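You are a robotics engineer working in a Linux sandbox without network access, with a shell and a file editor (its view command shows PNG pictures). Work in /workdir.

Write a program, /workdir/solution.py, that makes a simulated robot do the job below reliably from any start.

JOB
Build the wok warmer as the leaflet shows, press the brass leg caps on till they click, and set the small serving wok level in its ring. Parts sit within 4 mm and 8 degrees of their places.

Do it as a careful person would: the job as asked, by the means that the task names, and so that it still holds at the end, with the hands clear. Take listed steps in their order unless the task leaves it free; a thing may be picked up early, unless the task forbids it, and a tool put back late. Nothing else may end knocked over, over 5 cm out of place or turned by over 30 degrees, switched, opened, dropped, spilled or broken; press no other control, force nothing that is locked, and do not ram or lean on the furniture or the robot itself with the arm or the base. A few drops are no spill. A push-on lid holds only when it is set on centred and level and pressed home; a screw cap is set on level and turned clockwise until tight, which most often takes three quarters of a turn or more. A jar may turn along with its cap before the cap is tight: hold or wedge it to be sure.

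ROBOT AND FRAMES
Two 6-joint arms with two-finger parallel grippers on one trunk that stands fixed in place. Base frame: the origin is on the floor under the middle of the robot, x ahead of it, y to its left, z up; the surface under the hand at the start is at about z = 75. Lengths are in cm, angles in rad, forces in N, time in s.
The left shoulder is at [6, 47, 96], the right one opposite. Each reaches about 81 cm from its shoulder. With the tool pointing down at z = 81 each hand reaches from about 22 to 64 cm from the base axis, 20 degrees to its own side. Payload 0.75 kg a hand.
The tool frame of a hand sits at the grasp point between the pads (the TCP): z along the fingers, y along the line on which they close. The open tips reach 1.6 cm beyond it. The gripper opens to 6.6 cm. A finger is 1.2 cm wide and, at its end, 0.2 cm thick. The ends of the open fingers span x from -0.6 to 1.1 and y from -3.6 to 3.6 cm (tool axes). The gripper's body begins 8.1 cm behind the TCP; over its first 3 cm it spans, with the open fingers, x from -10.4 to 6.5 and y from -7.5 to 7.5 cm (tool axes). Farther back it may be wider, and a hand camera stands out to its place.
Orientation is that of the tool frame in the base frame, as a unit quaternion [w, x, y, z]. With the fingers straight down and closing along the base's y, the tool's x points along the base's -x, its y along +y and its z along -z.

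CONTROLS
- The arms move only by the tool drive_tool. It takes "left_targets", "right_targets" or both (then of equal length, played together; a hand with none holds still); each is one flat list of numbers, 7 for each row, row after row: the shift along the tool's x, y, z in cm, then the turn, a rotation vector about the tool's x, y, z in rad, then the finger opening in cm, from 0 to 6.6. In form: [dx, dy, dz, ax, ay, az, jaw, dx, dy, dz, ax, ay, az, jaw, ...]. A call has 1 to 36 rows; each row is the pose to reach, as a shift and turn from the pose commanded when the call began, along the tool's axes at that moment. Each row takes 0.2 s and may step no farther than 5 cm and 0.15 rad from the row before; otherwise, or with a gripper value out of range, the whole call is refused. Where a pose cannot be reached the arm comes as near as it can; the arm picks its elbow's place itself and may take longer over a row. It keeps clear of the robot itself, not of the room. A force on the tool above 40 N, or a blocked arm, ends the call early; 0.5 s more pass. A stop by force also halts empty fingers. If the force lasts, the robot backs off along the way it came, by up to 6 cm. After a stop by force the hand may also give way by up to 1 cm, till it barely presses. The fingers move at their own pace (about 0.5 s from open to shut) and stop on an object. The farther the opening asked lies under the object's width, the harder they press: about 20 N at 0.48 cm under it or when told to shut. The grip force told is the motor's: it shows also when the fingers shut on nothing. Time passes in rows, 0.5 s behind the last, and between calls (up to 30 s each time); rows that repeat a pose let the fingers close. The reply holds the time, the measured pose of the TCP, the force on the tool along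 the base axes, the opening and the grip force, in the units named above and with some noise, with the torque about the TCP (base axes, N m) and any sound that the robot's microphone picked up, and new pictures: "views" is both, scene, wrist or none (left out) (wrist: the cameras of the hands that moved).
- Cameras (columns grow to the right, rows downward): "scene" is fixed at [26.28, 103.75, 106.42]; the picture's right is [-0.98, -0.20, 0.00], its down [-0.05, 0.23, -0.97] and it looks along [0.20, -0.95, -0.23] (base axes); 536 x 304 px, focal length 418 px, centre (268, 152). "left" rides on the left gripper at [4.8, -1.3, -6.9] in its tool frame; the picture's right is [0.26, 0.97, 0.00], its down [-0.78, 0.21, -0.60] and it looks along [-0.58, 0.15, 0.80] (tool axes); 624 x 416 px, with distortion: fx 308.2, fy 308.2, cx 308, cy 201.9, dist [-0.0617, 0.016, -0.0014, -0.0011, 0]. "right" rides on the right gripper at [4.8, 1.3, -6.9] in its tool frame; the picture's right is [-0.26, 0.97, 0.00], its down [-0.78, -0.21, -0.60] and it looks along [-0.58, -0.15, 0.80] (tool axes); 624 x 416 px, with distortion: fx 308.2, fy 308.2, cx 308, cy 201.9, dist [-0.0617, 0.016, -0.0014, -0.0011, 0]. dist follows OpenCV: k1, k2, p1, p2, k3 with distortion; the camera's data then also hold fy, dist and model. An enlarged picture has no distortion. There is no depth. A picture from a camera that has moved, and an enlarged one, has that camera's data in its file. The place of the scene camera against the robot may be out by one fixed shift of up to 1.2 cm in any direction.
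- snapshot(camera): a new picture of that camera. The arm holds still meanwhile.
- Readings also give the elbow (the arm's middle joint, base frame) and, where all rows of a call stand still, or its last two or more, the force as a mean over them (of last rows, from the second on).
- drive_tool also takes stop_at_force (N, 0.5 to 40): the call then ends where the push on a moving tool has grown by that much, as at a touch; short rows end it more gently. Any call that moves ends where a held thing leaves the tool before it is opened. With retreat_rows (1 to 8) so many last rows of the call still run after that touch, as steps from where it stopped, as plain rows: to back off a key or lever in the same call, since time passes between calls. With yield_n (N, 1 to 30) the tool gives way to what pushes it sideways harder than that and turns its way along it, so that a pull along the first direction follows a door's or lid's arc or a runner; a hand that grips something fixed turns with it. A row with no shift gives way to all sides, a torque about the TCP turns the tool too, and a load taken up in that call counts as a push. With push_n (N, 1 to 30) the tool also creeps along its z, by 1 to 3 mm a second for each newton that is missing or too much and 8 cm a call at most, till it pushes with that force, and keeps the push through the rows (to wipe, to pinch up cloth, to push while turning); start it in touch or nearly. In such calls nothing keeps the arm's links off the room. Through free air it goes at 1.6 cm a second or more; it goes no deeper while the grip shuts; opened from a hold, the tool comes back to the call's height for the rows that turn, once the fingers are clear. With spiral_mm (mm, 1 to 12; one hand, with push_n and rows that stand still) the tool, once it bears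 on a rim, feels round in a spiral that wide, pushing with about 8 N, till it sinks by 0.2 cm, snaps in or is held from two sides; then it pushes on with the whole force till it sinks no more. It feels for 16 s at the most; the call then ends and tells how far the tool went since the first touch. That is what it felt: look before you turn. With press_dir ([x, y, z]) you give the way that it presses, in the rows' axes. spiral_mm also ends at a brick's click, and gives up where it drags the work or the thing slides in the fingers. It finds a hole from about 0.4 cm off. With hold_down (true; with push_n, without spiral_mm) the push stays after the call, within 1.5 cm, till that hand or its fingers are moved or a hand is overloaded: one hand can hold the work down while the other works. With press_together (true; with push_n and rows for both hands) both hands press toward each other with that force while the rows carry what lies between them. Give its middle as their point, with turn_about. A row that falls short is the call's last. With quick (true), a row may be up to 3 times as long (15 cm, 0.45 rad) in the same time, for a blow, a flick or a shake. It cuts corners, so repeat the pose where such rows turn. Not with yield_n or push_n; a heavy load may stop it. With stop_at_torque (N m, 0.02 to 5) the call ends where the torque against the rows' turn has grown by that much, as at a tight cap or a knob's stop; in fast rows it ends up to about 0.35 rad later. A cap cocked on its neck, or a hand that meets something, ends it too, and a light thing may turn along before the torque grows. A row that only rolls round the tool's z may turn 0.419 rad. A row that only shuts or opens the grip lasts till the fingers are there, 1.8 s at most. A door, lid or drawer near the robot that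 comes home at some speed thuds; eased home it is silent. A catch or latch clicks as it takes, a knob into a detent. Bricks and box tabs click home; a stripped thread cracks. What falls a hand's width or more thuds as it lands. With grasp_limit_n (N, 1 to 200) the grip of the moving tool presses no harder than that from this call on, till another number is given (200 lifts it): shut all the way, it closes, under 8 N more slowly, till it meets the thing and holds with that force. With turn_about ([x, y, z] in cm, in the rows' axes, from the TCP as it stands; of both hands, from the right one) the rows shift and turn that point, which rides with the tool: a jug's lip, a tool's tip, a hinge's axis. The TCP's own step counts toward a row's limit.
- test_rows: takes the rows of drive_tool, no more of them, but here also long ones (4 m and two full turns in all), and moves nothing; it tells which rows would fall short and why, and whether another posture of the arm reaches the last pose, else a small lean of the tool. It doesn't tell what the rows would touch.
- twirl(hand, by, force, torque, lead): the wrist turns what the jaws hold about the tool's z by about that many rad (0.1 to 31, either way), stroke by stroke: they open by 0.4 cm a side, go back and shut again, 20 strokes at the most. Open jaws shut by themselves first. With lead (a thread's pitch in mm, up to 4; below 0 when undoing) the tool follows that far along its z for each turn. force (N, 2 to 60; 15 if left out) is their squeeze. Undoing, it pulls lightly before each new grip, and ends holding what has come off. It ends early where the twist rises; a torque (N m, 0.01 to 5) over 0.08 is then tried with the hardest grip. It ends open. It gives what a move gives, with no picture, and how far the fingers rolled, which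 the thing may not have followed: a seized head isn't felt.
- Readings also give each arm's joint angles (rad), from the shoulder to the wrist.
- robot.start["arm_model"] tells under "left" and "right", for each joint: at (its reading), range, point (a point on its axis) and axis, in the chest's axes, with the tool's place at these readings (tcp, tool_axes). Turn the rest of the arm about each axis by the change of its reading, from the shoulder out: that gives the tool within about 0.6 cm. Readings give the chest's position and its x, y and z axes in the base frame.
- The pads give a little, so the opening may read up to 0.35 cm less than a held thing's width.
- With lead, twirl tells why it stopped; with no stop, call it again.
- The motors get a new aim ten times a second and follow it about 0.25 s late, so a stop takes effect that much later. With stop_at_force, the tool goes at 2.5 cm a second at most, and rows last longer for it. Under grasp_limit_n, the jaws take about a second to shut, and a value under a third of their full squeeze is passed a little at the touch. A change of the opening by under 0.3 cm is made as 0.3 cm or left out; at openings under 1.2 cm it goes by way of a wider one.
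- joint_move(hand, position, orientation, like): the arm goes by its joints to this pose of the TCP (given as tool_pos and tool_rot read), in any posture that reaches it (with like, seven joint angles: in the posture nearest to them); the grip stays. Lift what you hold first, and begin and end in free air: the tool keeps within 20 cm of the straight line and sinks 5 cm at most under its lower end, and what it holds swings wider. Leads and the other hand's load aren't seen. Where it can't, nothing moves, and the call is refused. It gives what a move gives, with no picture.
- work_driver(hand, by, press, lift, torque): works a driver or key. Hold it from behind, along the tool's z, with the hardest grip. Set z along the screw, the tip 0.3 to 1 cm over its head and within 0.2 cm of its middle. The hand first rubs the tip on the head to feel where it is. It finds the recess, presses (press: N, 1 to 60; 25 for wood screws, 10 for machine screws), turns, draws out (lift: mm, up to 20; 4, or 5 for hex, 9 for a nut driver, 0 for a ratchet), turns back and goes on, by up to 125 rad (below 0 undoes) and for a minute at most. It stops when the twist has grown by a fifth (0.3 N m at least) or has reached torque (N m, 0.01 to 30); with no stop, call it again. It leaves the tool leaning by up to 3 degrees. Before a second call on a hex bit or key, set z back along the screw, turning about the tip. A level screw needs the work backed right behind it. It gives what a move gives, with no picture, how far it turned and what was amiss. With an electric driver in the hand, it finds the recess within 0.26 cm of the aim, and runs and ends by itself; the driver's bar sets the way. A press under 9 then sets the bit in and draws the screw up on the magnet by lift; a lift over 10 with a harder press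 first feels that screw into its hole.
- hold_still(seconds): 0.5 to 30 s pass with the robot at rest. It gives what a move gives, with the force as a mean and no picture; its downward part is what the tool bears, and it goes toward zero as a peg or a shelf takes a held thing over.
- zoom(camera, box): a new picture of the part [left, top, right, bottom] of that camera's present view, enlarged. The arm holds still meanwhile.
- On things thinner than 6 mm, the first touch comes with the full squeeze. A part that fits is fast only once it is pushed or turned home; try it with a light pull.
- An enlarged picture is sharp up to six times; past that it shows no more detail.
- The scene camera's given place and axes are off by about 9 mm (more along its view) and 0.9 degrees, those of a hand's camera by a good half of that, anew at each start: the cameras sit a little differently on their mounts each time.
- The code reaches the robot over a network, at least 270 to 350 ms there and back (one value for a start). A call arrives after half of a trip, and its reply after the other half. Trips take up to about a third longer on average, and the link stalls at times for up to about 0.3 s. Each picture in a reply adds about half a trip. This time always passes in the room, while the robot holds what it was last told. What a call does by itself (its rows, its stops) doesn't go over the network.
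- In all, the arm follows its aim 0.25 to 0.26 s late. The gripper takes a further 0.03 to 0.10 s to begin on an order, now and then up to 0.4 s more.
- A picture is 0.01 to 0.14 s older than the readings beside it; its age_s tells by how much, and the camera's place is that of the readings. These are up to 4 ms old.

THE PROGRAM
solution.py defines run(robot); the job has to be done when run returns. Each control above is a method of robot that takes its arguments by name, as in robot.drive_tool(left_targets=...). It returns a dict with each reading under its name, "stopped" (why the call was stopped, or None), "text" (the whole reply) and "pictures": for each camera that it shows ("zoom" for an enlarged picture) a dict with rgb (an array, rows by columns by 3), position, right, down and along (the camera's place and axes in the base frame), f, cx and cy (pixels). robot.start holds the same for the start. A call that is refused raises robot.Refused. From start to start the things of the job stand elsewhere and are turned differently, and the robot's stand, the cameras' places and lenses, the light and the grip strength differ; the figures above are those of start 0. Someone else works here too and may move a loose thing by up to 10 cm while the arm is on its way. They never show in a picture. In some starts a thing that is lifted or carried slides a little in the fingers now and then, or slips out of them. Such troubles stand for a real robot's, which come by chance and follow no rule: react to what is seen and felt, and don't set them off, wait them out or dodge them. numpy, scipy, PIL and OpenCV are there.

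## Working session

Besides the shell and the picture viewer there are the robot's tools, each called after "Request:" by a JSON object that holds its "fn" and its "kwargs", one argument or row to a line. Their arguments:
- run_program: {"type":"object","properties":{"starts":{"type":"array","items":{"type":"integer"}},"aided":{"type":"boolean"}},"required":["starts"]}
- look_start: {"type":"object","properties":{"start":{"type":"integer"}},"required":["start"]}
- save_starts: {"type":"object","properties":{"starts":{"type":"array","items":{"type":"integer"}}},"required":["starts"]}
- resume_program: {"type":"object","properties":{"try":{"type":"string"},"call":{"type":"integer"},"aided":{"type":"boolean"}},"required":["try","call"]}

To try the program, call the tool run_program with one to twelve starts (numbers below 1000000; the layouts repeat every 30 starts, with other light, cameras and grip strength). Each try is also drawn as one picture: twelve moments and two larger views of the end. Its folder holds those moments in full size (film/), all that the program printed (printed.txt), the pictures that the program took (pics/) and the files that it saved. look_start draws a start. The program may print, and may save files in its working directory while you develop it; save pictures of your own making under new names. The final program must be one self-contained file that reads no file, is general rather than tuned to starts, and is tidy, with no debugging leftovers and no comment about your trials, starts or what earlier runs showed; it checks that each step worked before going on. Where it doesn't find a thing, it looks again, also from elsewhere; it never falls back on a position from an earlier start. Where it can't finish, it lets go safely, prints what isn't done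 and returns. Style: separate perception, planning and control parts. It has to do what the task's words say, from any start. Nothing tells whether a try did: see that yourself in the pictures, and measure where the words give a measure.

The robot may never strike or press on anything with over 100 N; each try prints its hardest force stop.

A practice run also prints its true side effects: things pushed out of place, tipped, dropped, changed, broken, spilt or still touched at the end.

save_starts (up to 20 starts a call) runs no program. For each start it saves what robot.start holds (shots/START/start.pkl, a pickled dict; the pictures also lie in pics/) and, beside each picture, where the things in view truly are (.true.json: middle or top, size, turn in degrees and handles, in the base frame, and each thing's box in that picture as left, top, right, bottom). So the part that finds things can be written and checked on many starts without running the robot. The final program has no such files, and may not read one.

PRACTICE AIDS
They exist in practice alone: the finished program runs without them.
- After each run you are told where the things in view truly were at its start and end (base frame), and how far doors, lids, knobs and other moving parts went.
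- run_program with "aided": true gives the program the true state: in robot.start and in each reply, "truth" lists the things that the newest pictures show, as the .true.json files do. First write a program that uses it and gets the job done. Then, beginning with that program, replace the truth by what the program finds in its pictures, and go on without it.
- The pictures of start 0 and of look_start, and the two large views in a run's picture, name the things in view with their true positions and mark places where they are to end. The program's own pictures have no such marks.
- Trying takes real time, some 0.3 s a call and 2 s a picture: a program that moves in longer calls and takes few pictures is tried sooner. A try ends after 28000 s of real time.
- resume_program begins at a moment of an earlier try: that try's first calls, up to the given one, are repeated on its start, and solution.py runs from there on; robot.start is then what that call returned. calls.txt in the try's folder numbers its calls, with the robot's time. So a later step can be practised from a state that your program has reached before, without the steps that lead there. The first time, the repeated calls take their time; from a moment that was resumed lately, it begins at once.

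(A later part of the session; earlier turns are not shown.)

```bash
cd /workdir; wc -l src/*.py; cat src/00_header.py src/10_geometry.py src/20_kinematics.py src/30_solids.py
```

```text
    10 src/00_header.py
   150 src/10_geometry.py
   115 src/20_kinematics.py
   123 src/30_solids.py
   247 src/40_shapes.py
   186 src/50_vision.py
    37 src/52_search.py
   148 src/55_calibration.py
   172 src/60_control.py
   208 src/70_world.py
    99 src/72_grips.py
   183 src/74_planner.py
   187 src/75_scout.py
   117 src/76_inspector.py
   211 src/80_worker.py
   107 src/90_job.py
  2300 total
"""Builds the wok warmer as its leaflet shows, presses the leg caps on and sets the wok in its ring."""

from dataclasses import dataclass
from functools import cached_property
from itertools import islice

import cv2
import numpy as np
from scipy.spatial import ConvexHull, cKDTree
from scipy.spatial.transform import Rotation
# ----------------------------------------------------------------------------
# Geometry: poses are 4 x 4 matrices, lengths in cm, angles in rad
# ----------------------------------------------------------------------------

UP = np.array([0.0, 0.0, 1.0])


def unit(v):
    v = np.asarray(v, float)
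    return v / (np.linalg.norm(v, axis=-1, keepdims=True) + 1e-12)


def wrap(angle, period=2 * np.pi):
    return (angle + period / 2) % period - period / 2


def heading(angle):
    return np.array([np.cos(angle), np.sin(angle), 0.0])


def azimuth(v):
    return np.arctan2(v[1], v[0])


def angle_between(a, b):
    return np.arccos(np.clip(unit(a) @ unit(b), -1, 1))


def pose(position=(0, 0, 0), rotation=None):
    T = np.eye(4)
    T[:3, 3] = position
    if rotation is not None:
        T[:3, :3] = rotation
    return T


def shift(x=0.0, y=0.0, z=0.0):
    return pose((x, y, z))


def turn(vector):
    return pose(rotation=cv2.Rodrigues(np.asarray(vector, float))[0])


def turn_x(a):
    c, s = np.cos(a), np.sin(a)
    return np.array([[1, 0, 0, 0], [0, c, -s, 0], [0, s, c, 0], [0, 0, 0, 1.0]])


def turn_y(a):
    c, s = np.cos(a), np.sin(a)
    return np.array([[c, 0, s, 0], [0, 1, 0, 0], [-s, 0, c, 0], [0, 0, 0, 1.0]])


def turn_z(a):
    c, s = np.cos(a), np.sin(a)
    return np.array([[c, -s, 0, 0], [s, c, 0, 0], [0, 0, 1, 0], [0, 0, 0, 1.0]])


def rotation_vector(T):
    return Rotation.from_matrix(T[:3, :3]).as_rotvec()


def inverse(T):
    return pose(-T[:3, :3].T @ T[:3, 3], T[:3, :3].T)


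def apply(T, points):
    """The points moved by a pose, or by each of an array of poses."""
    return np.asarray(points) @ np.swapaxes(T[..., :3, :3], -1, -2) + (T[:3, 3] if T.ndim == 2 else T[..., None, :3, 3])


def twisted(T, twist):
    """T shifted by twist[:3] and turned about its own origin by twist[3:], in base axes."""
    return pose(T[:3, 3] + twist[:3], turn(twist[3:])[:3, :3] @ T[:3, :3])


def difference(T, origin):
    """The twist that takes `origin` to T."""
    return np.r_[T[:3, 3] - origin[:3, 3], rotation_vector(T @ inverse(origin))]


def level_distance(a, b):
    return np.linalg.norm(np.asarray(a)[..., :2] - np.asarray(b)[..., :2], axis=-1)


def turns_about_z(count):
    return np.array([turn_z(2 * np.pi * k / count) for k in range(count)])


def raised(T, height):
    return shift(z=height) @ T


def frame(position, z_axis, x_hint=(1.0, 0.0, 0.0)):
    """The pose with this z axis whose x axis lies nearest to the hint."""
    z = unit(z_axis)
    y = np.cross(z, x_hint)
    y = unit(y if np.linalg.norm(y) > 1e-6 else np.cross(z, (0.0, 1.0, 0.0)))
    return pose(position, np.stack([np.cross(y, z), y, z], 1))


def tilt_of(T):
    return angle_between(T[:3, 2], UP)


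def yaw_of(T):
    return azimuth(T[:3, 0])


def tool_pose(position, facing, pitch=0.0):
    """A hand that points down, its camera looking toward `facing`, its tips swung ahead by `pitch`."""
    return pose(position) @ turn_z(facing) @ turn_y(np.pi - pitch)


def transfer(origin, point):
    """The matrix that restates a twist about `origin` as one about `point`."""
    A = np.eye(6)
    A[:3, 3:] = np.cross(np.eye(3), np.asarray(point) - origin).T
    return A


def freedom(shifts, turns, axes=np.eye(4), pivot=None, origin=None):
    """Six twists of one standard deviation each, along and about `axes`; the turns go about `pivot`."""
    A = np.kron(np.eye(2), axes[:3, :3]) * np.r_[np.broadcast_to(shifts, 3), np.broadcast_to(turns, 3)]
    return A if pivot is None else transfer(pivot, origin) @ A


def circle(radius, count, centre=(0.0, 0.0, 0.0)):
    """Points of a level circle, with their tangents and outward normals."""
    angles = (np.arange(count) + 0.5) * 2 * np.pi / count
    outward = np.stack([np.cos(angles), np.sin(angles), 0 * angles], 1)
    return centre + radius * outward, np.cross(UP, outward), outward


def segment(a, b, count):
    """Points of a straight line, with their tangents."""
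    a, b = np.asarray(a, float), np.asarray(b, float)
    return a + (b - a) * ((np.arange(count) + 0.5) / count)[:, None], np.tile(unit(b - a), (count, 1))


def grid(*axes):
    return np.stack(np.meshgrid(*axes, indexing="ij"), -1).reshape(-1, len(axes)).astype(float)


def straight(A, B, step=1.5):
    """Poses from A (left out) to B along a line."""
    twist = difference(B, A)
    count = int(np.ceil(max(np.linalg.norm(twist[:3]) / step, np.linalg.norm(twist[3:]) / 0.08, 1e-6)))
    return np.array([twisted(A, twist * (k + 1) / count) for k in range(count)])
# ----------------------------------------------------------------------------
# Kinematics of one arm, and its calibration
# ----------------------------------------------------------------------------

class Kinematics:
    """Nominal chain of an arm plus the errors found by calibration.

    `errors` holds six joint offsets, a twist of the camera on the hand and a
    twist of the whole arm about the middle of the work area.
    """

    UPPER, ELBOW_OFFSET, FOREARM, HAND = 30.0, 5.955, 30.0, 19.97
    WORK_CENTRE = np.array([42.0, 0.0, 78.0])
    ERROR_SPREAD = np.array([0.02, 0.015, 0.015, 0.05, 0.04, 0.04,
                             0.4, 0.4, 0.4, 0.012, 0.012, 0.012,
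                             0.6, 0.6, 0.6, 0.006, 0.006, 0.006])

    def __init__(self, side, start):
        model = start["arm_model"][side]
        self.sign = 1 if side == "right" else -1
        self.shoulder = np.array(model["point"][1]) + np.round(start["chest position"])
        self.low, self.high = np.delete(np.array(model["range"]), 2, 0).T
        self.side = side
        self.given_mount = inverse(given_tool_pose(start, side)) @ given_camera_pose(start["pictures"][side])
        self.set_errors(np.zeros(18))

    def set_errors(self, errors):
        self.errors = np.array(errors, float)
        self.offsets = self.errors[:6]
        self.mount = twisted(self.given_mount, self.errors[6:12])
        centre = pose(self.WORK_CENTRE)
        self.placing = twisted(centre, self.errors[12:]) @ inverse(centre)

    def links(self, q):
        """The nominal frames behind each of the six joints."""
        s = self.sign
        waist = pose(self.shoulder) @ turn_z(s * q[0])
        upper = waist @ turn_y(q[1])
        fore = upper @ shift(self.ELBOW_OFFSET, 0, self.UPPER) @ turn_y(q[2])
        rolled = fore @ shift(z=self.FOREARM) @ turn_z(s * q[3])
        bent = rolled @ turn_y(q[4])
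        return waist, upper, fore, rolled, bent, bent @ turn_z(s * q[5])

    def forward(self, q):
        return self.links(q)[-1] @ shift(z=self.HAND)

    def jacobian(self, q, point):
        """Motion of a point of the hand and turn of the hand for each joint (6 x 6)."""
        links = self.links(q)
        axes = np.array([T[:3, 1] if k in (1, 2, 4) else self.sign * T[:3, 2] for k, T in enumerate(links)])
        origins = np.array([T[:3, 3] for T in links])
        return np.vstack([np.cross(axes, point - origins).T, axes.T])

    def backward(self, T):
        """Nominal joint angles (elbow up) for tool poses T (..., 4, 4); NaN beyond full stretch."""
        R = T[..., :3, :3]
        wrist = T[..., :3, 3] - self.HAND * R[..., 2] - self.shoulder
        x, y, z = wrist[..., 0], wrist[..., 1], wrist[..., 2]
        upper, crank = np.hypot(self.UPPER, self.ELBOW_OFFSET), np.arctan2(self.ELBOW_OFFSET, self.UPPER)
        cosine = (x * x + y * y + z * z - upper ** 2 - self.FOREARM ** 2) / (2 * upper * self.FOREARM)
        bend = np.arccos(np.where(np.abs(cosine) < 1, cosine, np.nan))
        waist = np.arctan2(y, x)
        lean = (np.arctan2(np.hypot(x, y), z) - crank
                - np.arctan2(self.FOREARM * np.sin(bend), upper + self.FOREARM * np.cos(bend)))
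        cw, sw, cf, sf = np.cos(waist), np.sin(waist), np.cos(lean + bend + crank), np.sin(lean + bend + crank)
        forearm_axes = np.stack([np.stack([cw * cf, sw * cf, -sf], -1), np.stack([-sw, cw, 0 * cw], -1),
                                 np.stack([cw * sf, sw * sf, cf], -1)], -2)
        M = forearm_axes @ R
        return np.stack([self.sign * waist, lean, bend + crank,
                         self.sign * np.arctan2(M[..., 1, 2], M[..., 0, 2]),
                         np.arccos(np.clip(M[..., 2, 2], -1, 1)),
                         self.sign * np.arctan2(M[..., 2, 1], -M[..., 2, 0])], -1)

    def tool(self, q):
        """Where the hand truly is at these joint readings."""
        return self.placing @ self.forward(q + self.offsets)

    def camera(self, q):
        return self.tool(q) @ self.mount

    def joints(self, T):
        """The joint readings at which the hand truly is at T."""
        return self.backward(inverse(self.placing) @ T) - self.offsets

    def joints_of_reply(self, reply):
        """Joint readings, sharpened with the finer reading of the tool's pose."""
        q = np.delete(reply[self.side + "_joint angles"], 2)
        T = self.forward(q)
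        weights = np.repeat([1 / 0.01, 1 / 0.0006], 3)
        A = np.vstack([self.jacobian(q, T[:3, 3]) * weights[:, None], np.eye(6) / 0.0007])
        b = np.r_[difference(given_tool_pose(reply, self.side), T) * weights, np.zeros(6)]
        return q + np.linalg.lstsq(A, b, rcond=None)[0]

    def error_jacobian(self, q, point):
        """Motion of a point that rides with the camera, and its turn, for each of the errors (6 x 18)."""
        tool_axes = np.kron(np.eye(2), self.tool(q)[:3, :3])
        return np.hstack([self.jacobian(q + self.offsets, apply(inverse(self.placing), point)),
                          transfer(self.camera(q)[:3, 3], point) @ tool_axes, transfer(self.WORK_CENTRE, point)])

    def slack(self, T):
        """How far (rad) the poses T are from a joint's end or a singular posture; below 0 is out of reach."""
        q = self.joints(T)
        margins = np.concatenate([q - self.low, self.high - q, q[..., 2:3] - 0.3, q[..., 4:5] - 0.25,
                                  2.2 - np.abs(q[..., 3:4]), 1.45 - np.abs(q[..., :1]), 2.5 - q[..., 2:3]], -1)
        return np.nan_to_num(margins.min(-1), nan=-1.0)


def given_camera_pose(picture):
    u, _, v = np.linalg.svd(np.array([picture["right"], picture["down"], picture["along"]], float).T)
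    return pose(picture["position"], u @ v)


def given_tool_pose(reply, side):
    w, x, y, z = reply[side + "_tool_rot"]
    return pose(reply[side + "_tool_pos"], Rotation.from_quat([x, y, z, w]).as_matrix())
# ----------------------------------------------------------------------------
# Solids: what can be touched, and what hides other things from a camera
# ----------------------------------------------------------------------------

class Hull:
    """The convex solid round some corners."""

    def __init__(self, corners):
        self.corners = np.asarray(corners, float)
        bevels = unit([d for d in grid(*[(-1, 0, 1)] * 3) if 0 < np.abs(d).sum() < 3])
        normals = np.unique(np.vstack([ConvexHull(self.corners).equations[:, :3], bevels]).round(3) + 0.0, axis=0)
        self.normals, self.limits = normals, (self.corners @ normals.T).max(0)

    def distance(self, points):
        return (points @ self.normals.T - self.limits).max(-1)

    def hides(self, eye, points, margin=0.0):
        at_eye = self.normals @ eye - self.limits - margin
        at_points = points @ self.normals.T - self.limits - margin
        crossing = at_eye / (at_eye - at_points + 1e-12)
        enters = np.where(at_eye > 0, np.where(at_points < 0, crossing, 2.0), 0.0).max(-1)
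        leaves = np.where((at_eye <= 0) & (at_points > 0), crossing, 1.0).min(-1)
        return enters < leaves

    def surface(self, spacing):
        low, high = self.corners.min(0), self.corners.max(0)
        points = grid(*[np.linspace(a, b, int((b - a) / spacing) + 2) for a, b in zip(low, high)])
        return points[np.abs(self.distance(points)) < 0.01]


def box(x, y, z):
    return Hull(grid(x, y, z))


class Lathe:
    """A solid turned about z from a closed profile of (radius, height), listed anticlockwise."""

    def __init__(self, *profile):
        self.starts = np.array(profile, float)
        self.steps = np.roll(self.starts, -1, 0) - self.starts
        self.normals = unit(self.steps[:, ::-1] * (1, -1))

    def hides(self, eye, points, margin=0.0):
        rays = unit(eye - points)
        (r, z), (dr, dz) = self.starts.T, self.steps.T
        reach, slope = dz * r + dr * (points[:, 2:] - z), dr * rays[:, 2:]
        a = dz ** 2 * (rays[:, :2] ** 2).sum(1, keepdims=True) - slope ** 2
        b = dz ** 2 * (points[:, :2] * rays[:, :2]).sum(1, keepdims=True) - reach * slope
        c = dz ** 2 * (points[:, :2] ** 2).sum(1, keepdims=True) - reach ** 2
        root = np.sqrt(np.maximum(b * b - a * c, 0))
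        t = np.stack([-b - root, -b + root]) / np.where(np.abs(a) < 1e-12, 1e-12, a)
        hits = points[:, None] + t[..., None] * rays[:, None]
        offsets = np.stack([np.hypot(hits[..., 0], hits[..., 1]), hits[..., 2]], -1) - self.starts
        along = (offsets * self.steps).sum(-1) / (self.steps ** 2).sum(-1)
        on_face = (np.abs((offsets * self.normals).sum(-1)) < 1e-3) & (along >= 0) & (along <= 1)
        return (on_face & (t > 0.04) & (t < np.linalg.norm(eye - points, axis=1)[:, None])).any((0, 2))

    def surface(self, spacing):
        rings = [start + step * k for start, step in zip(self.starts, self.steps)
                 for k in np.linspace(0, 1, int(np.linalg.norm(step) / spacing) + 1, endpoint=False)]
        return np.vstack([circle(r, int(2 * np.pi * r / spacing) + 4, (0, 0, z))[0] for r, z in rings])

    def outline(self, eye, spacing):
        """Creases and contours as (points, tangents, outward normals, whether it is a contour)."""
        found = []
        for k, ((r, z), (dr, dz), after) in enumerate(zip(self.starts, self.steps, self.normals)):
            before = self.normals[k - 1]
            if r > 0:
                points, tangents, outward = circle(r, max(int(2 * np.pi * r / spacing), 14), (0, 0, z))
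                first, second = (n[0] * outward + n[1] * UP for n in (before, after))
                front = [((eye - points) * n).sum(1) > 0 for n in (first, second)]
                convex = before[0] * after[1] - before[1] * after[0] > 0
                contour = (front[0] != front[1]) & convex
                keep = contour | (front[0] & front[1] & (before @ after < 0.85))
                found.append([a[keep] for a in (points, tangents, unit(first + second), contour)])
            lever = after[0] * np.hypot(eye[0], eye[1])
            height = after @ (r, z - eye[2])
            if abs(height) < abs(lever) and r + dr / 2 > 0 and after[0] > 0:
                count = int(np.hypot(dr, dz) / spacing) + 1
                for side in (-1, 1):
                    outward = heading(azimuth(eye) + side * np.arccos(height / lever))
                    ends = r * outward + z * UP, (r + dr) * outward + (z + dz) * UP
                    found.append([*segment(*ends, count), np.tile(after[0] * outward + after[1] * UP, (count, 1)),
                                  np.ones(count, bool)])
        points, tangents, normals, contour = (np.concatenate(a) for a in zip(*found))
        seen = ~self.hides(eye, points + 0.02 * normals)
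        return points[seen], tangents[seen], normals[seen], contour[seen]


class Hand:
    """The gripper's shape in its tool frame. The middle of the fingertips is not quite on the tool's axis."""

    TIP_X, TIP_Z, WIDEST = 0.35, 1.63, 6.6
    FINGER = Hull(np.vstack([grid((-0.17, 0.87), (-0.07, 0.08), (TIP_Z,)), grid((-2.9, 2.0), (0.45, 2.2), (-3.3,)),
                             grid((-3.2, 3.0), (0.6, 2.7), (-4.8,)), grid((-2.2, 2.2), (0.6, 3.0), (-7.4,))]))
    BODY = (box((-2.2, 2.2), (-7.6, 7.6), (-9.9, -7.3)), box((-2.6, 2.6), (-2.6, 2.6), (-22.0, -9.9)),
            box((-10.5, -2.0), (-3.2, 3.2), (-13.6, -9.4)))
    CAMERA = box((2.0, 6.7), (-2.6, 2.6), (-9.4, -6.9))
    MIRROR = np.diag([1.0, -1.0, 1.0, 1.0])

    @classmethod
    def fingers(cls, opening):
        return [(side @ shift(y=opening / 2), cls.FINGER) for side in (np.eye(4), cls.MIRROR)]

    @classmethod
    def solids(cls, opening):
        return cls.fingers(opening) + [(np.eye(4), hull) for hull in (*cls.BODY, cls.CAMERA)]

    @classmethod
    def corners(cls, opening):
        return np.vstack([apply(place, hull.corners) for place, hull in cls.solids(opening)])


def moved(T, solids):
    return [(T @ place, solid) for place, solid in solids]


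def hidden(solids, eye, points, margin=0.0):
    result = np.zeros(len(points), bool)
    for place, solid in solids:
        back = inverse(place)
        result |= solid.hides(apply(back, eye), apply(back, points), margin)
    return result
```

```bash
cd /workdir; cat src/40_shapes.py src/50_vision.py
```

```text
# ----------------------------------------------------------------------------
# The parts' shapes. Each has its origin in the middle of its underside, z up
# ----------------------------------------------------------------------------

# Directions in (log red, log green, log blue) in which a material differs from its surroundings.
ANY = np.zeros(3)
DARK = -np.ones(3) / 3
BRASS = np.array([0.8, 0.0, -0.8])
BLUE = np.array([-0.6, 0.0, 0.6])
GREEN = np.array([-1.0, 1.0, 0.0])
WOOD = np.array([1.0, 0.0, -1.0])


def edges(points, tangents, outward, tint):
    """Rows of 12 numbers: points of an edge, its direction, its outer side and the tint of its inner side."""
    return np.hstack([points, tangents, *(np.broadcast_to(a, points.shape) for a in (outward, tint))])


def moved_edges(T, rows):
    return edges(apply(T, rows[:, :3]), rows[:, 3:6] @ T[:3, :3].T, rows[:, 6:9] @ T[:3, :3].T, rows[:, 9:])


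class Shape:
    """A rigid thing as cameras and hands meet it."""

    def __init__(self, name, solids, tint):
        self.name, self.solids, self.tint = name, solids, tint
        self.cloud = np.vstack([apply(place, solid.surface(0.45)) for place, solid in solids])
        self.height = self.cloud[:, 2].max()
        self.middle = np.array([0.0, 0.0, self.height / 2])
        self.size = np.linalg.norm(self.cloud - self.middle, axis=1).max()
        self.spacing = 0.1 + self.size / 25
        self.faint = 0.1 if tint.any() else 0.04  # a contrast that only half counts as an edge of it

    def resting(self, turned):
        """The shape turned like this, lying on z = 0 with its middle over the origin."""
        middle = apply(turned, self.middle)
        return shift(-middle[0], -middle[1], -apply(turned, self.cloud)[:, 2].min()) @ turned

    def lying(self, count=12):
        return [self.resting(turn_z(2 * np.pi * k / count) @ turn_x(np.pi / 2)) for k in range(count)]

    def standing(self):
        return [np.eye(4)]

    def restings(self):
        """All ways in which it may come to rest."""
        return self.standing() + [self.resting(turn_x(np.pi))] + self.lying()


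class Turned(Shape):
    def __init__(self, name, tint, *profile):
        self.body = Lathe(*profile)
        self.radius = self.body.starts[:, 0].max()
        super().__init__(name, [(np.eye(4), self.body)], tint)

    def outline(self, eye):
        points, tangents, normals, contour = self.body.outline(eye, self.spacing)
        return edges(points, tangents, normals, contour[:, None] * self.tint)


class Cell(Turned):
    DOT = 0.825

    def outline(self, eye):
        dot = edges(*circle(self.DOT, 16, (0, 0, self.height)), -BLUE)
        return np.vstack([super().outline(eye), dot[:len(dot) * int(eye[2] > self.height)]])


class Ring(Turned):
    HOLE = 0.435

    def standing(self):
        """Flat, or on battens."""
        return [shift(z=z) @ turn_z(a) for z in (0, 1.2) for a in np.arange(4) * np.pi / 8]

    restings = standing

    def outline(self, eye):
        face = self.height if eye[2] > self.height else 0.0
        holes = [edges(*circle(self.HOLE, 14, (x, y, face)), ANY) for x, y in Base.SOCKETS]
        return np.vstack([super().outline(eye), *holes])


class Wok(Turned):
    """The handles lie along x."""

    HANDLE = np.array([[7.7, -2.15, 5.35], [10.4, -2.1, 6.0], [11.0, -1.5, 6.12],
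                       [11.0, 1.5, 6.12], [10.4, 2.1, 6.0], [7.7, 2.15, 5.35]])
    RIVETS = grid((-7.7, 7.7), (-2.25, 2.25), (5.39,))
    WIRE, RIVET = 0.17, 0.115

    def standing(self):
        return [turn_z(a) for a in np.arange(10) * np.pi / 10]

    restings = standing

    def outline(self, eye):
        found = []
        for side in (-1, 1):
            for a, b in zip(self.HANDLE[:-1] * (side, 1, 1), self.HANDLE[1:] * (side, 1, 1)):
                points, tangents = segment(a, b, int(np.linalg.norm(b - a) / 0.4))
                across = unit(np.cross(tangents, eye - points))
                found += [edges(points + s * self.WIRE * across, tangents, s * across, ANY) for s in (-1, 1)]
        wires = np.vstack(found)
        found = [super().outline(eye), wires[~self.body.hides(eye, wires[:, :3])]]
        for rivet in self.RIVETS[~self.body.hides(eye, self.RIVETS * (0.96, 0.96, 1))]:
            found.append(moved_edges(frame(rivet, eye - rivet), edges(*circle(self.RIVET, 12), -DARK)))
        return np.vstack(found)


class Plate(Shape):
    """It stands in the x-z plane."""

    HALF_WIDTH, HALF_THICK, HEIGHT, CORNER, HOLE = 3.5, 0.15, 5.6, 0.5, 0.28
    HOLES = grid((-2.0, 0.0, 2.0), (0.0,), (2.0, 3.6))

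    def __init__(self):
        body = box((-self.HALF_WIDTH, self.HALF_WIDTH), (-self.HALF_THICK, self.HALF_THICK), (0, self.HEIGHT))
        super().__init__("wind plate", [(np.eye(4), body)], GREEN)
        inner = np.array([self.HALF_WIDTH, 0, self.HEIGHT / 2]) - (self.CORNER, 0, self.CORNER)
        rounded = circle(1, 12)[0][:, [0, 2, 1]]
        anchors, outward = [np.sign(rounded) * inner], [rounded]
        for out, along in (((1, 0, 0), (0, 0, 1)), ((0, 0, 1), (1, 0, 0))):
            for side in (np.array(out), -np.array(out)):
                anchors.append(segment((side - along) * inner, (side + along) * inner, 18)[0])
                outward.append(np.tile(side, (18, 1)))
        self.outward = np.vstack(outward)
        self.border = self.middle + np.vstack(anchors) + self.CORNER * self.outward

    def restings(self):
        return self.lying(24)

    def outline(self, eye):
        face = np.array([0.0, np.copysign(1, eye[1]), 0.0])
        near, tangents = self.HALF_THICK * face, np.cross(self.outward, face)
        facing = ((eye - self.border) * self.outward).sum(1) > 0
        found = [edges(self.border - near, tangents, self.outward - face, GREEN)[facing],
                 edges(self.border + near, tangents, self.outward + face, ~facing[:, None] * GREEN)]
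        for hole in self.HOLES:
            points, tangents, outward = (a[:, [0, 2, 1]] for a in circle(self.HOLE, 10))
            sharp = (outward @ (eye - hole) > 0) & (unit(eye - hole) @ face > 0.6)
            found.append(edges(points + near + hole, tangents, outward, -GREEN)[sharp])
        return np.vstack(found)


class Base(Shape):
    """The slots lie toward +x, +y and -x; the side toward -y is open. The outline is the same on all four sides."""

    RADIUS, FLOOR, BEVELS = 9.8, 1.0, (0.215, 0.935)
    SOCKETS = grid((-5.5, 5.5), (-5.5, 5.5))
    SOCKET = (0.735, 1.12, FLOOR, 2.2)
    SEAT = (2.985, 3.27, FLOOR, 1.59)
    SIDES = turns_about_z(4) @ shift(5.8) @ turn_z(np.pi / 2)
    SLOTS, OPEN = SIDES[:3], 3
    SLOT_LENGTH, SLOT_MOUTH, SLOT_WIDTH, SLOT_TOP = 3.89, 0.35, 0.605, 2.05

    def __init__(self, detailed=True):
        disc = Lathe((0, 0), (self.RADIUS, 0), (self.RADIUS, self.FLOOR), (0, self.FLOOR))
        wall = box((-self.SLOT_LENGTH, self.SLOT_LENGTH), (self.SLOT_MOUTH, self.SLOT_WIDTH), (self.FLOOR, self.SLOT_TOP))
        solids = [(np.eye(4), disc), (np.eye(4), tube(*self.SEAT))]
        solids += [(shift(x, y), tube(*self.SOCKET)) for x, y in self.SOCKETS]
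        solids += [(slot @ turn_z(a), wall) for slot in self.SLOTS for a in (0, np.pi)]
        super().__init__("base", solids, DARK)
        found = []
        for centre, (inner, outer, _, top), count in [((0, 0), self.SEAT, 36)] + [(c, self.SOCKET, 14) for c in self.SOCKETS]:
            found += [edges(*circle(outer, count, (*centre, top)), -DARK), edges(*circle(inner, count, (*centre, top - 0.07)), DARK)]
        for slot in self.SIDES:
            for offset, tint in ((self.SLOT_WIDTH, -DARK), (self.SLOT_MOUTH, DARK)):
                for side in (-1, 1):
                    ends = apply(slot, [(x, side * offset, self.SLOT_TOP) for x in (-3.2, 3.2)])
                    found.append(edges(*segment(*ends, 8), side * slot[:3, 1], tint))
        self.details = np.vstack(found) if detailed else np.zeros((0, 12))

    def outline(self, eye):
        points, tangents, outward = circle(self.RADIUS, 100)
        points[:, 2] = np.where(((eye - points) * outward).sum(1) > 0, *self.BEVELS)
        return np.vstack([edges(points, tangents, outward, DARK), self.details])


class Board(Shape):
    """A wooden board with racks on it; its length lies along x."""

    THICKNESS, RACK_TOP = 0.9, 2.1

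    def __init__(self, name, length, width, racks):
        self.half = np.array([length, width]) / 2
        super().__init__(name, [(np.eye(4), box((-length / 2, length / 2), (-width / 2, width / 2), (0, self.THICKNESS)))]
                         + racks, WOOD)
        on_edge = (np.abs(self.cloud[:, :2]) > self.half - 0.01).any(1)
        self.cloud = self.cloud[self.cloud[:, 2] > self.THICKNESS + np.where(on_edge, -0.01, 0.01)]
        self.solids, self.faint = racks, 0.03

    def standing(self):
        return [turn_z(a) for a in np.linspace(-0.18, 0.18, 7)]

    def outline(self, eye):
        corners = np.array([(-1, -1, 0), (1, -1, 0), (1, 1, 0), (-1, 1, 0)]) * (*self.half, 0)
        found = []
        for a, b in zip(corners, np.roll(corners, -1, 0)):
            points, tangents = segment(a, b, 30)
            outward = np.cross(tangents[0], UP)
            found.append(edges(points + UP * self.THICKNESS * (outward @ (eye - a) < 0), tangents, outward, WOOD))
        return np.vstack(found)


class Assembly:
    """Shapes at fixed poses, as one shape for the cameras. Only the landmarks among them lend it their edges."""

    def __init__(self, members, landmarks):
        self.members, self.landmarks = members, landmarks

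    def outline(self, eye):
        found = []
        for k, (place, shape) in enumerate(self.members):
            if shape in self.landmarks:
                rows = moved_edges(place, shape.outline(apply(inverse(place), eye)))
                others = [solid for T, other in self.members[:k] + self.members[k + 1:] for solid in moved(T, other.solids)]
                found.append(rows[~hidden(others, eye, rows[:, :3])])
        return np.vstack(found)


def rack(half_length, half_width):
    return box((-half_length, half_length), (-half_width, half_width), (Board.THICKNESS, Board.RACK_TOP))


def tube(inner, outer, bottom, top):
    return Lathe((inner, bottom), (outer, bottom), (outer, top), (inner, top))


BASE = Base()
RIM = Base(detailed=False)
PLATE = Plate()
HOLDER = Turned("burner holder", ANY, (0, 0), (2.75, 0), (2.845, 0.1), (2.845, 2.6), (2.71, 2.6), (2.565, 2.4), (2.565, 0.3), (0, 0.3))
CELL = Cell("fuel cell", BLUE, (0, 0), (2.4, 0), (2.47, 0.1), (2.44, 3.4), (0, 3.4))
COLLAR = Turned("flame collar", BRASS, (2.72, 0), (2.84, 0), (2.84, 1.035), (2.69, 1.2), (0.99, 1.2), (0.99, 0.88), (2.57, 0.88), (2.57, 0.15))
LEG = Turned("leg", ANY, (0, 0), (0.58, 0), (0.7, 0.12), (0.7, 7.8), (0.35, 7.8), (0.35, 9.0), (0.175, 9.4), (0, 9.4))
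CAP = Turned("leg cap", BRASS, (0.49, 0), (0.8, 0), (0.8, 1.08), (0.69, 1.24), (0.51, 1.33), (0, 1.35), (0, 1.1), (0.4, 1.1), (0.4, 0.15))
RING = Ring("wok ring", DARK, (5.2, 0), (8.9, 0), (8.9, 0.55), (5.2, 0.55))
WOK = Wok("wok", ANY, (0, 0), (2.85, 0), (5.36, 1.5), (6.6, 3.0), (7.65, 4.5), (8.2, 5.77), (8.4, 5.92), (8.26, 6.15),
          (7.4, 4.55), (6.45, 3.1), (5.18, 1.7), (2.85, 0.3), (0, 0.3))

PLATE_RACKS = [shift(5, y, Board.THICKNESS) for y in (-7, 0, 7)]
LEG_RACKS = [shift(14, y, Board.THICKNESS) for y in (-9, -3, 3, 9)]
PARTS_BOARD = Board("parts board", 35, 27, [(shift(*T[:2, 3]), rack(4.0, 0.6)) for T in PLATE_RACKS]
                    + [(T, tube(0.78, 1.15, 0, Board.RACK_TOP - Board.THICKNESS)) for T in LEG_RACKS])
WOK_BOARD = Board("wok board", 39, 25, [(shift(-10, y), rack(8.9, 0.5)) for y in (-3.2, 3.2)])
# ----------------------------------------------------------------------------
# Vision: pictures, and fitting a shape's edges to them
# ----------------------------------------------------------------------------

class View:
    """A picture with the true pose of its camera and the solids of the hands that may be in the way."""

    def __init__(self, picture, camera, fingers, other_hand, margin):
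        self.rgb = picture["rgb"]
        self.size = np.array(self.rgb.shape[1::-1])
        self.focal = picture["f"]
        self.centre = np.array([picture["cx"], picture["cy"]]) - 0.5
        self.distortion = np.array(picture.get("dist", np.zeros(5)), float)
        self.camera, self.fingers, self.other_hand, self.margin = camera, fingers, other_hand, margin
        self.play = np.zeros((6, 0))  # twists about the eye by which all in this picture may be off
        self.blurs = {}

    def correct(self, change):
        self.camera, self.fingers = change @ self.camera, moved(change, self.fingers)

    def play_of(self, shape, T):
        """Twists by which a shape at T may seem off in this view alone; a wrong size shifts it along the line of sight."""
        deeper = (0.005 + 0.035 / shape.size) * (apply(T, shape.middle) - self.eye)
        return np.c_[transfer(self.eye, T[:3, 3]) @ self.play, np.r_[deeper, 0, 0, 0]]

    @property
    def hands(self):
        return self.fingers + self.other_hand

    @property
    def eye(self):
        return self.camera[:3, 3]

    def colours(self, blur=0.8):
        """Logarithms of red, green and blue."""
        if blur not in self.blurs:
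            self.blurs[blur] = np.log(cv2.GaussianBlur(self.rgb.astype(np.float32), (0, 0), blur) + 20)
        return self.blurs[blur]

    def project(self, points):
        """Pixels of points; those beside or behind the camera land far outside the picture."""
        local = (points - self.eye) @ self.camera[:3, :3]
        depth = np.maximum(local[..., 2], 1e-3)
        x, y = np.clip(local[..., 0] / depth, -1.6, 1.6), np.clip(local[..., 1] / depth, -1.6, 1.6)
        k1, k2, p1, p2, _ = self.distortion
        rr = x * x + y * y
        radial = 1 + rr * (k1 + rr * k2)
        return self.centre + self.focal * np.stack([x * radial + 2 * p1 * x * y + p2 * (rr + 2 * x * x),
                                                    y * radial + p1 * (rr + 2 * y * y) + 2 * p2 * x * y], -1)

    def rays(self, pixels):
        normalised = (np.asarray(pixels, float).reshape(-1, 1, 2) - self.centre) / self.focal
        xy = cv2.undistortPoints(normalised, np.eye(3), self.distortion)[:, 0]
        return unit(np.c_[xy, np.ones(len(xy))] @ self.camera[:3, :3].T)

    def on_level(self, pixels, height):
        rays = self.rays(pixels)
        return self.eye + rays * ((height - self.eye[2]) / np.minimum(rays[:, 2], -0.02))[:, None]

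    def shows(self, points, solids=()):
        pixels = self.project(points)
        seen = ((pixels > 3) & (pixels < self.size - 4)).all(1)
        seen[seen] = ~hidden(self.hands, self.eye, points[seen], self.margin)
        seen[seen] = ~hidden(solids, self.eye, points[seen])
        return seen

    @cached_property
    def free_cells(self):
        """For cells of 4 x 4 pixels, with a border round them, whether no hand covers them."""
        width, height = self.size // 4
        far = self.eye + 45 * self.rays(grid(np.arange(height), np.arange(width))[:, ::-1] * 4 + 1.5)
        covered = hidden(self.hands, self.eye, far, self.margin).reshape(height, width).astype(np.uint8)
        return np.pad(cv2.dilate(covered, np.ones((3, 3))) == 0, 1)

    def is_free(self, pixels):
        cells = np.clip(pixels / 4 + 1, 0, self.size // 4 + 1).astype(int)
        return self.free_cells[cells[..., 1], cells[..., 0]]


def sample(image, pixels):
    """Values of an image at a two-dimensional array of pixels."""
    return cv2.remap(image, pixels.astype(np.float32), None, cv2.INTER_LINEAR, borderMode=cv2.BORDER_REPLICATE)


class Outline:
    """The edge points of a shape at pose T that a view shows, and how they run in its picture."""

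    def __init__(self, shape, T, view, solids=(), cropped=True):
        rows = moved_edges(T, shape.outline(apply(inverse(T), view.eye)))
        self.offered = len(rows)
        if cropped:
            rows = rows[view.shows(rows[:, :3], solids)]
        self.points, tangents, outward, self.tints = np.split(rows, 4, 1)
        self.pixels = view.project(self.points)
        slopes = np.stack([view.project(self.points + 0.01 * axis) - self.pixels for axis in np.eye(3)], -1) / 0.01
        self.along = unit(np.einsum("nij,nj->ni", slopes, tangents))
        self.across = self.along[:, ::-1] * (1, -1)
        self.across *= np.where(np.einsum("ni,nij,nj->n", self.across, slopes, outward) < 0, -1, 1)[:, None]
        self.gradient = np.einsum("ni,nij->nj", self.across, slopes)


def contrast_of(change, tints):
    """How strongly changes of colour (points, samples, 3) speak for edges with these inner tints."""
    plain = np.hypot(change.mean(-1), 2 * change.std(-1))
    return np.where(tints.any(1)[:, None], np.einsum("nsc,nc->ns", change, tints), plain)


class Matches(Outline):
    """For each visible edge point of a shape, the strongest edges of a view that lie across from it."""

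    STEPS = np.arange(-20, 21)
    KEPT, FAINT = 4, 0.012

    def __init__(self, shape, T, twists, spread, view, solids):
        super().__init__(shape, T, view, solids)
        self.by_twist = np.hstack([self.gradient, np.cross(self.points - T[:3, 3], self.gradient)])
        self.jacobian = self.by_twist @ twists
        self.doubt = spread * np.linalg.norm(self.jacobian, axis=1)
        self.tolerance = np.maximum(0.7, 0.02 * np.linalg.norm(self.gradient, axis=1))
        self.offsets = self.strengths = np.zeros((0, self.KEPT))
        if len(self.points):
            self.search(view)

    def search(self, view):
        step = np.clip((2.5 * self.doubt + 2 * self.tolerance) / 19, 0.5, 4.0)
        blur = 0.8 * 2 ** int(np.log2(max(np.median(step) / 0.7, 1)))
        lines = self.pixels[:, None] + (step[:, None] * self.STEPS)[..., None] * self.across[:, None]
        colours = np.mean([sample(view.colours(blur), lines + k * blur * self.along[:, None]) for k in (-3, -1.5, 0, 1.5, 3)], 0)
        contrast = contrast_of((colours[:, :-2] - colours[:, 2:]) * (blur / 1.6 / step)[:, None, None], self.tints)
        steepness = contrast * np.exp(1.2 * colours[:, 1:-1].mean(-1))  # in logarithms an edge would lean to its dark side
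        before, middle, after = steepness[:, :-2], steepness[:, 1:-1], steepness[:, 2:]
        peaks = np.where((middle > before) & (middle >= after), np.maximum(contrast[:, 1:-1], 0), 0)
        exact = self.STEPS[2:-2] + 0.5 * (before - after) / np.minimum(before - 2 * middle + after, -1e-9)
        nearness = np.exp(-0.5 * (step[:, None] * self.STEPS[2:-2] / (2 * self.doubt + 3 * self.tolerance)[:, None]) ** 2)
        best = np.argsort(-peaks * nearness, 1)[:, :self.KEPT]
        peaks = np.take_along_axis(peaks, best, 1)
        self.offsets = np.take_along_axis(np.clip(exact, -20, 20), best, 1) * step[:, None]
        self.strengths = peaks ** 2 / (peaks ** 2 + self.FAINT ** 2) * (0.7 + 0.3 * peaks / (peaks.max(1, keepdims=True) + 1e-9))


@dataclass
class Fit:
    pose: np.ndarray
    support: float  # share of the visible edges that the pictures bear out
    seen: float  # share of the edges that the best view shows
    information: np.ndarray  # about a twist of the pose
    count: int = 1  # of the visible edge points


def best_of(fits):
    return max(fits, key=lambda fit: fit.support + 0.2 * np.log(fit.count))


def fit_shape(shape, views, guess, twists, solids=()):
    """The pose near `guess` at which the shape's edges meet those of the views.

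    The columns of `twists` are the ways in which the guess may be off by one standard deviation;
    `solids` may hide the shape.
    """
    random = np.random.default_rng(0)
    ways = [np.hstack([twists] + [other.play_of(shape, guess) * (other is view) for other in views if other.play.size])
            for view in views]
    count = ways[0].shape[1]
    state = np.zeros(count)
    for spread, tries in ((1.0, 40), (0.3, 16), (0.06, 4)):
        poses = [twisted(guess, way @ state) for way in ways]
        matches = [Matches(shape, T, transfer(guess[:3, 3], T[:3, 3]) @ way, spread, view, solids)
                   for T, way, view in zip(poses, ways, views)]
        J, doubt, tolerance, offsets, strengths, by_twist = (
            np.concatenate([getattr(m, name) for m in matches])
            for name in ("jacobian", "doubt", "tolerance", "offsets", "strengths", "by_twist"))
        if len(J) < 12:
            return Fit(guess, 0.0, 0.0, np.zeros((6, 6)))
        products = (J[:, :, None] * J[:, None]).reshape(len(J), -1)
        steps = random.normal(size=(tries, count)) * spread * (np.arange(tries) > 0)[:, None]
        for softness in (0.45, 0.35, 0.25, 0.17, 0.1, 0.05, 0.02, 0, 0, 0):
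            width = np.hypot(softness * doubt, tolerance)
            closeness = strengths * np.exp(-0.5 * ((offsets - (steps @ J.T)[..., None]) / width[:, None]) ** 2)
            weights = 0.3 * closeness / (closeness.sum(-1, keepdims=True) + 0.3) / width[:, None] ** 2
            normal = (weights.sum(-1) @ products).reshape(-1, count, count) + np.eye(count)
            steps = np.linalg.solve(normal, ((weights * offsets).sum(-1) @ J - state)[..., None])[..., 0]
        support = closeness.max(-1)
        best = np.argmax(0.3 * support.sum(1) - 0.5 * ((state + steps) ** 2).sum(1))
        state = state + steps[best]
    return Fit(twisted(guess, twists @ state[:twists.shape[1]]), support[best].mean(), max(len(m.pixels) / m.offered for m in matches),
               by_twist.T @ (weights[best].sum(-1)[:, None] * by_twist), len(J))
```

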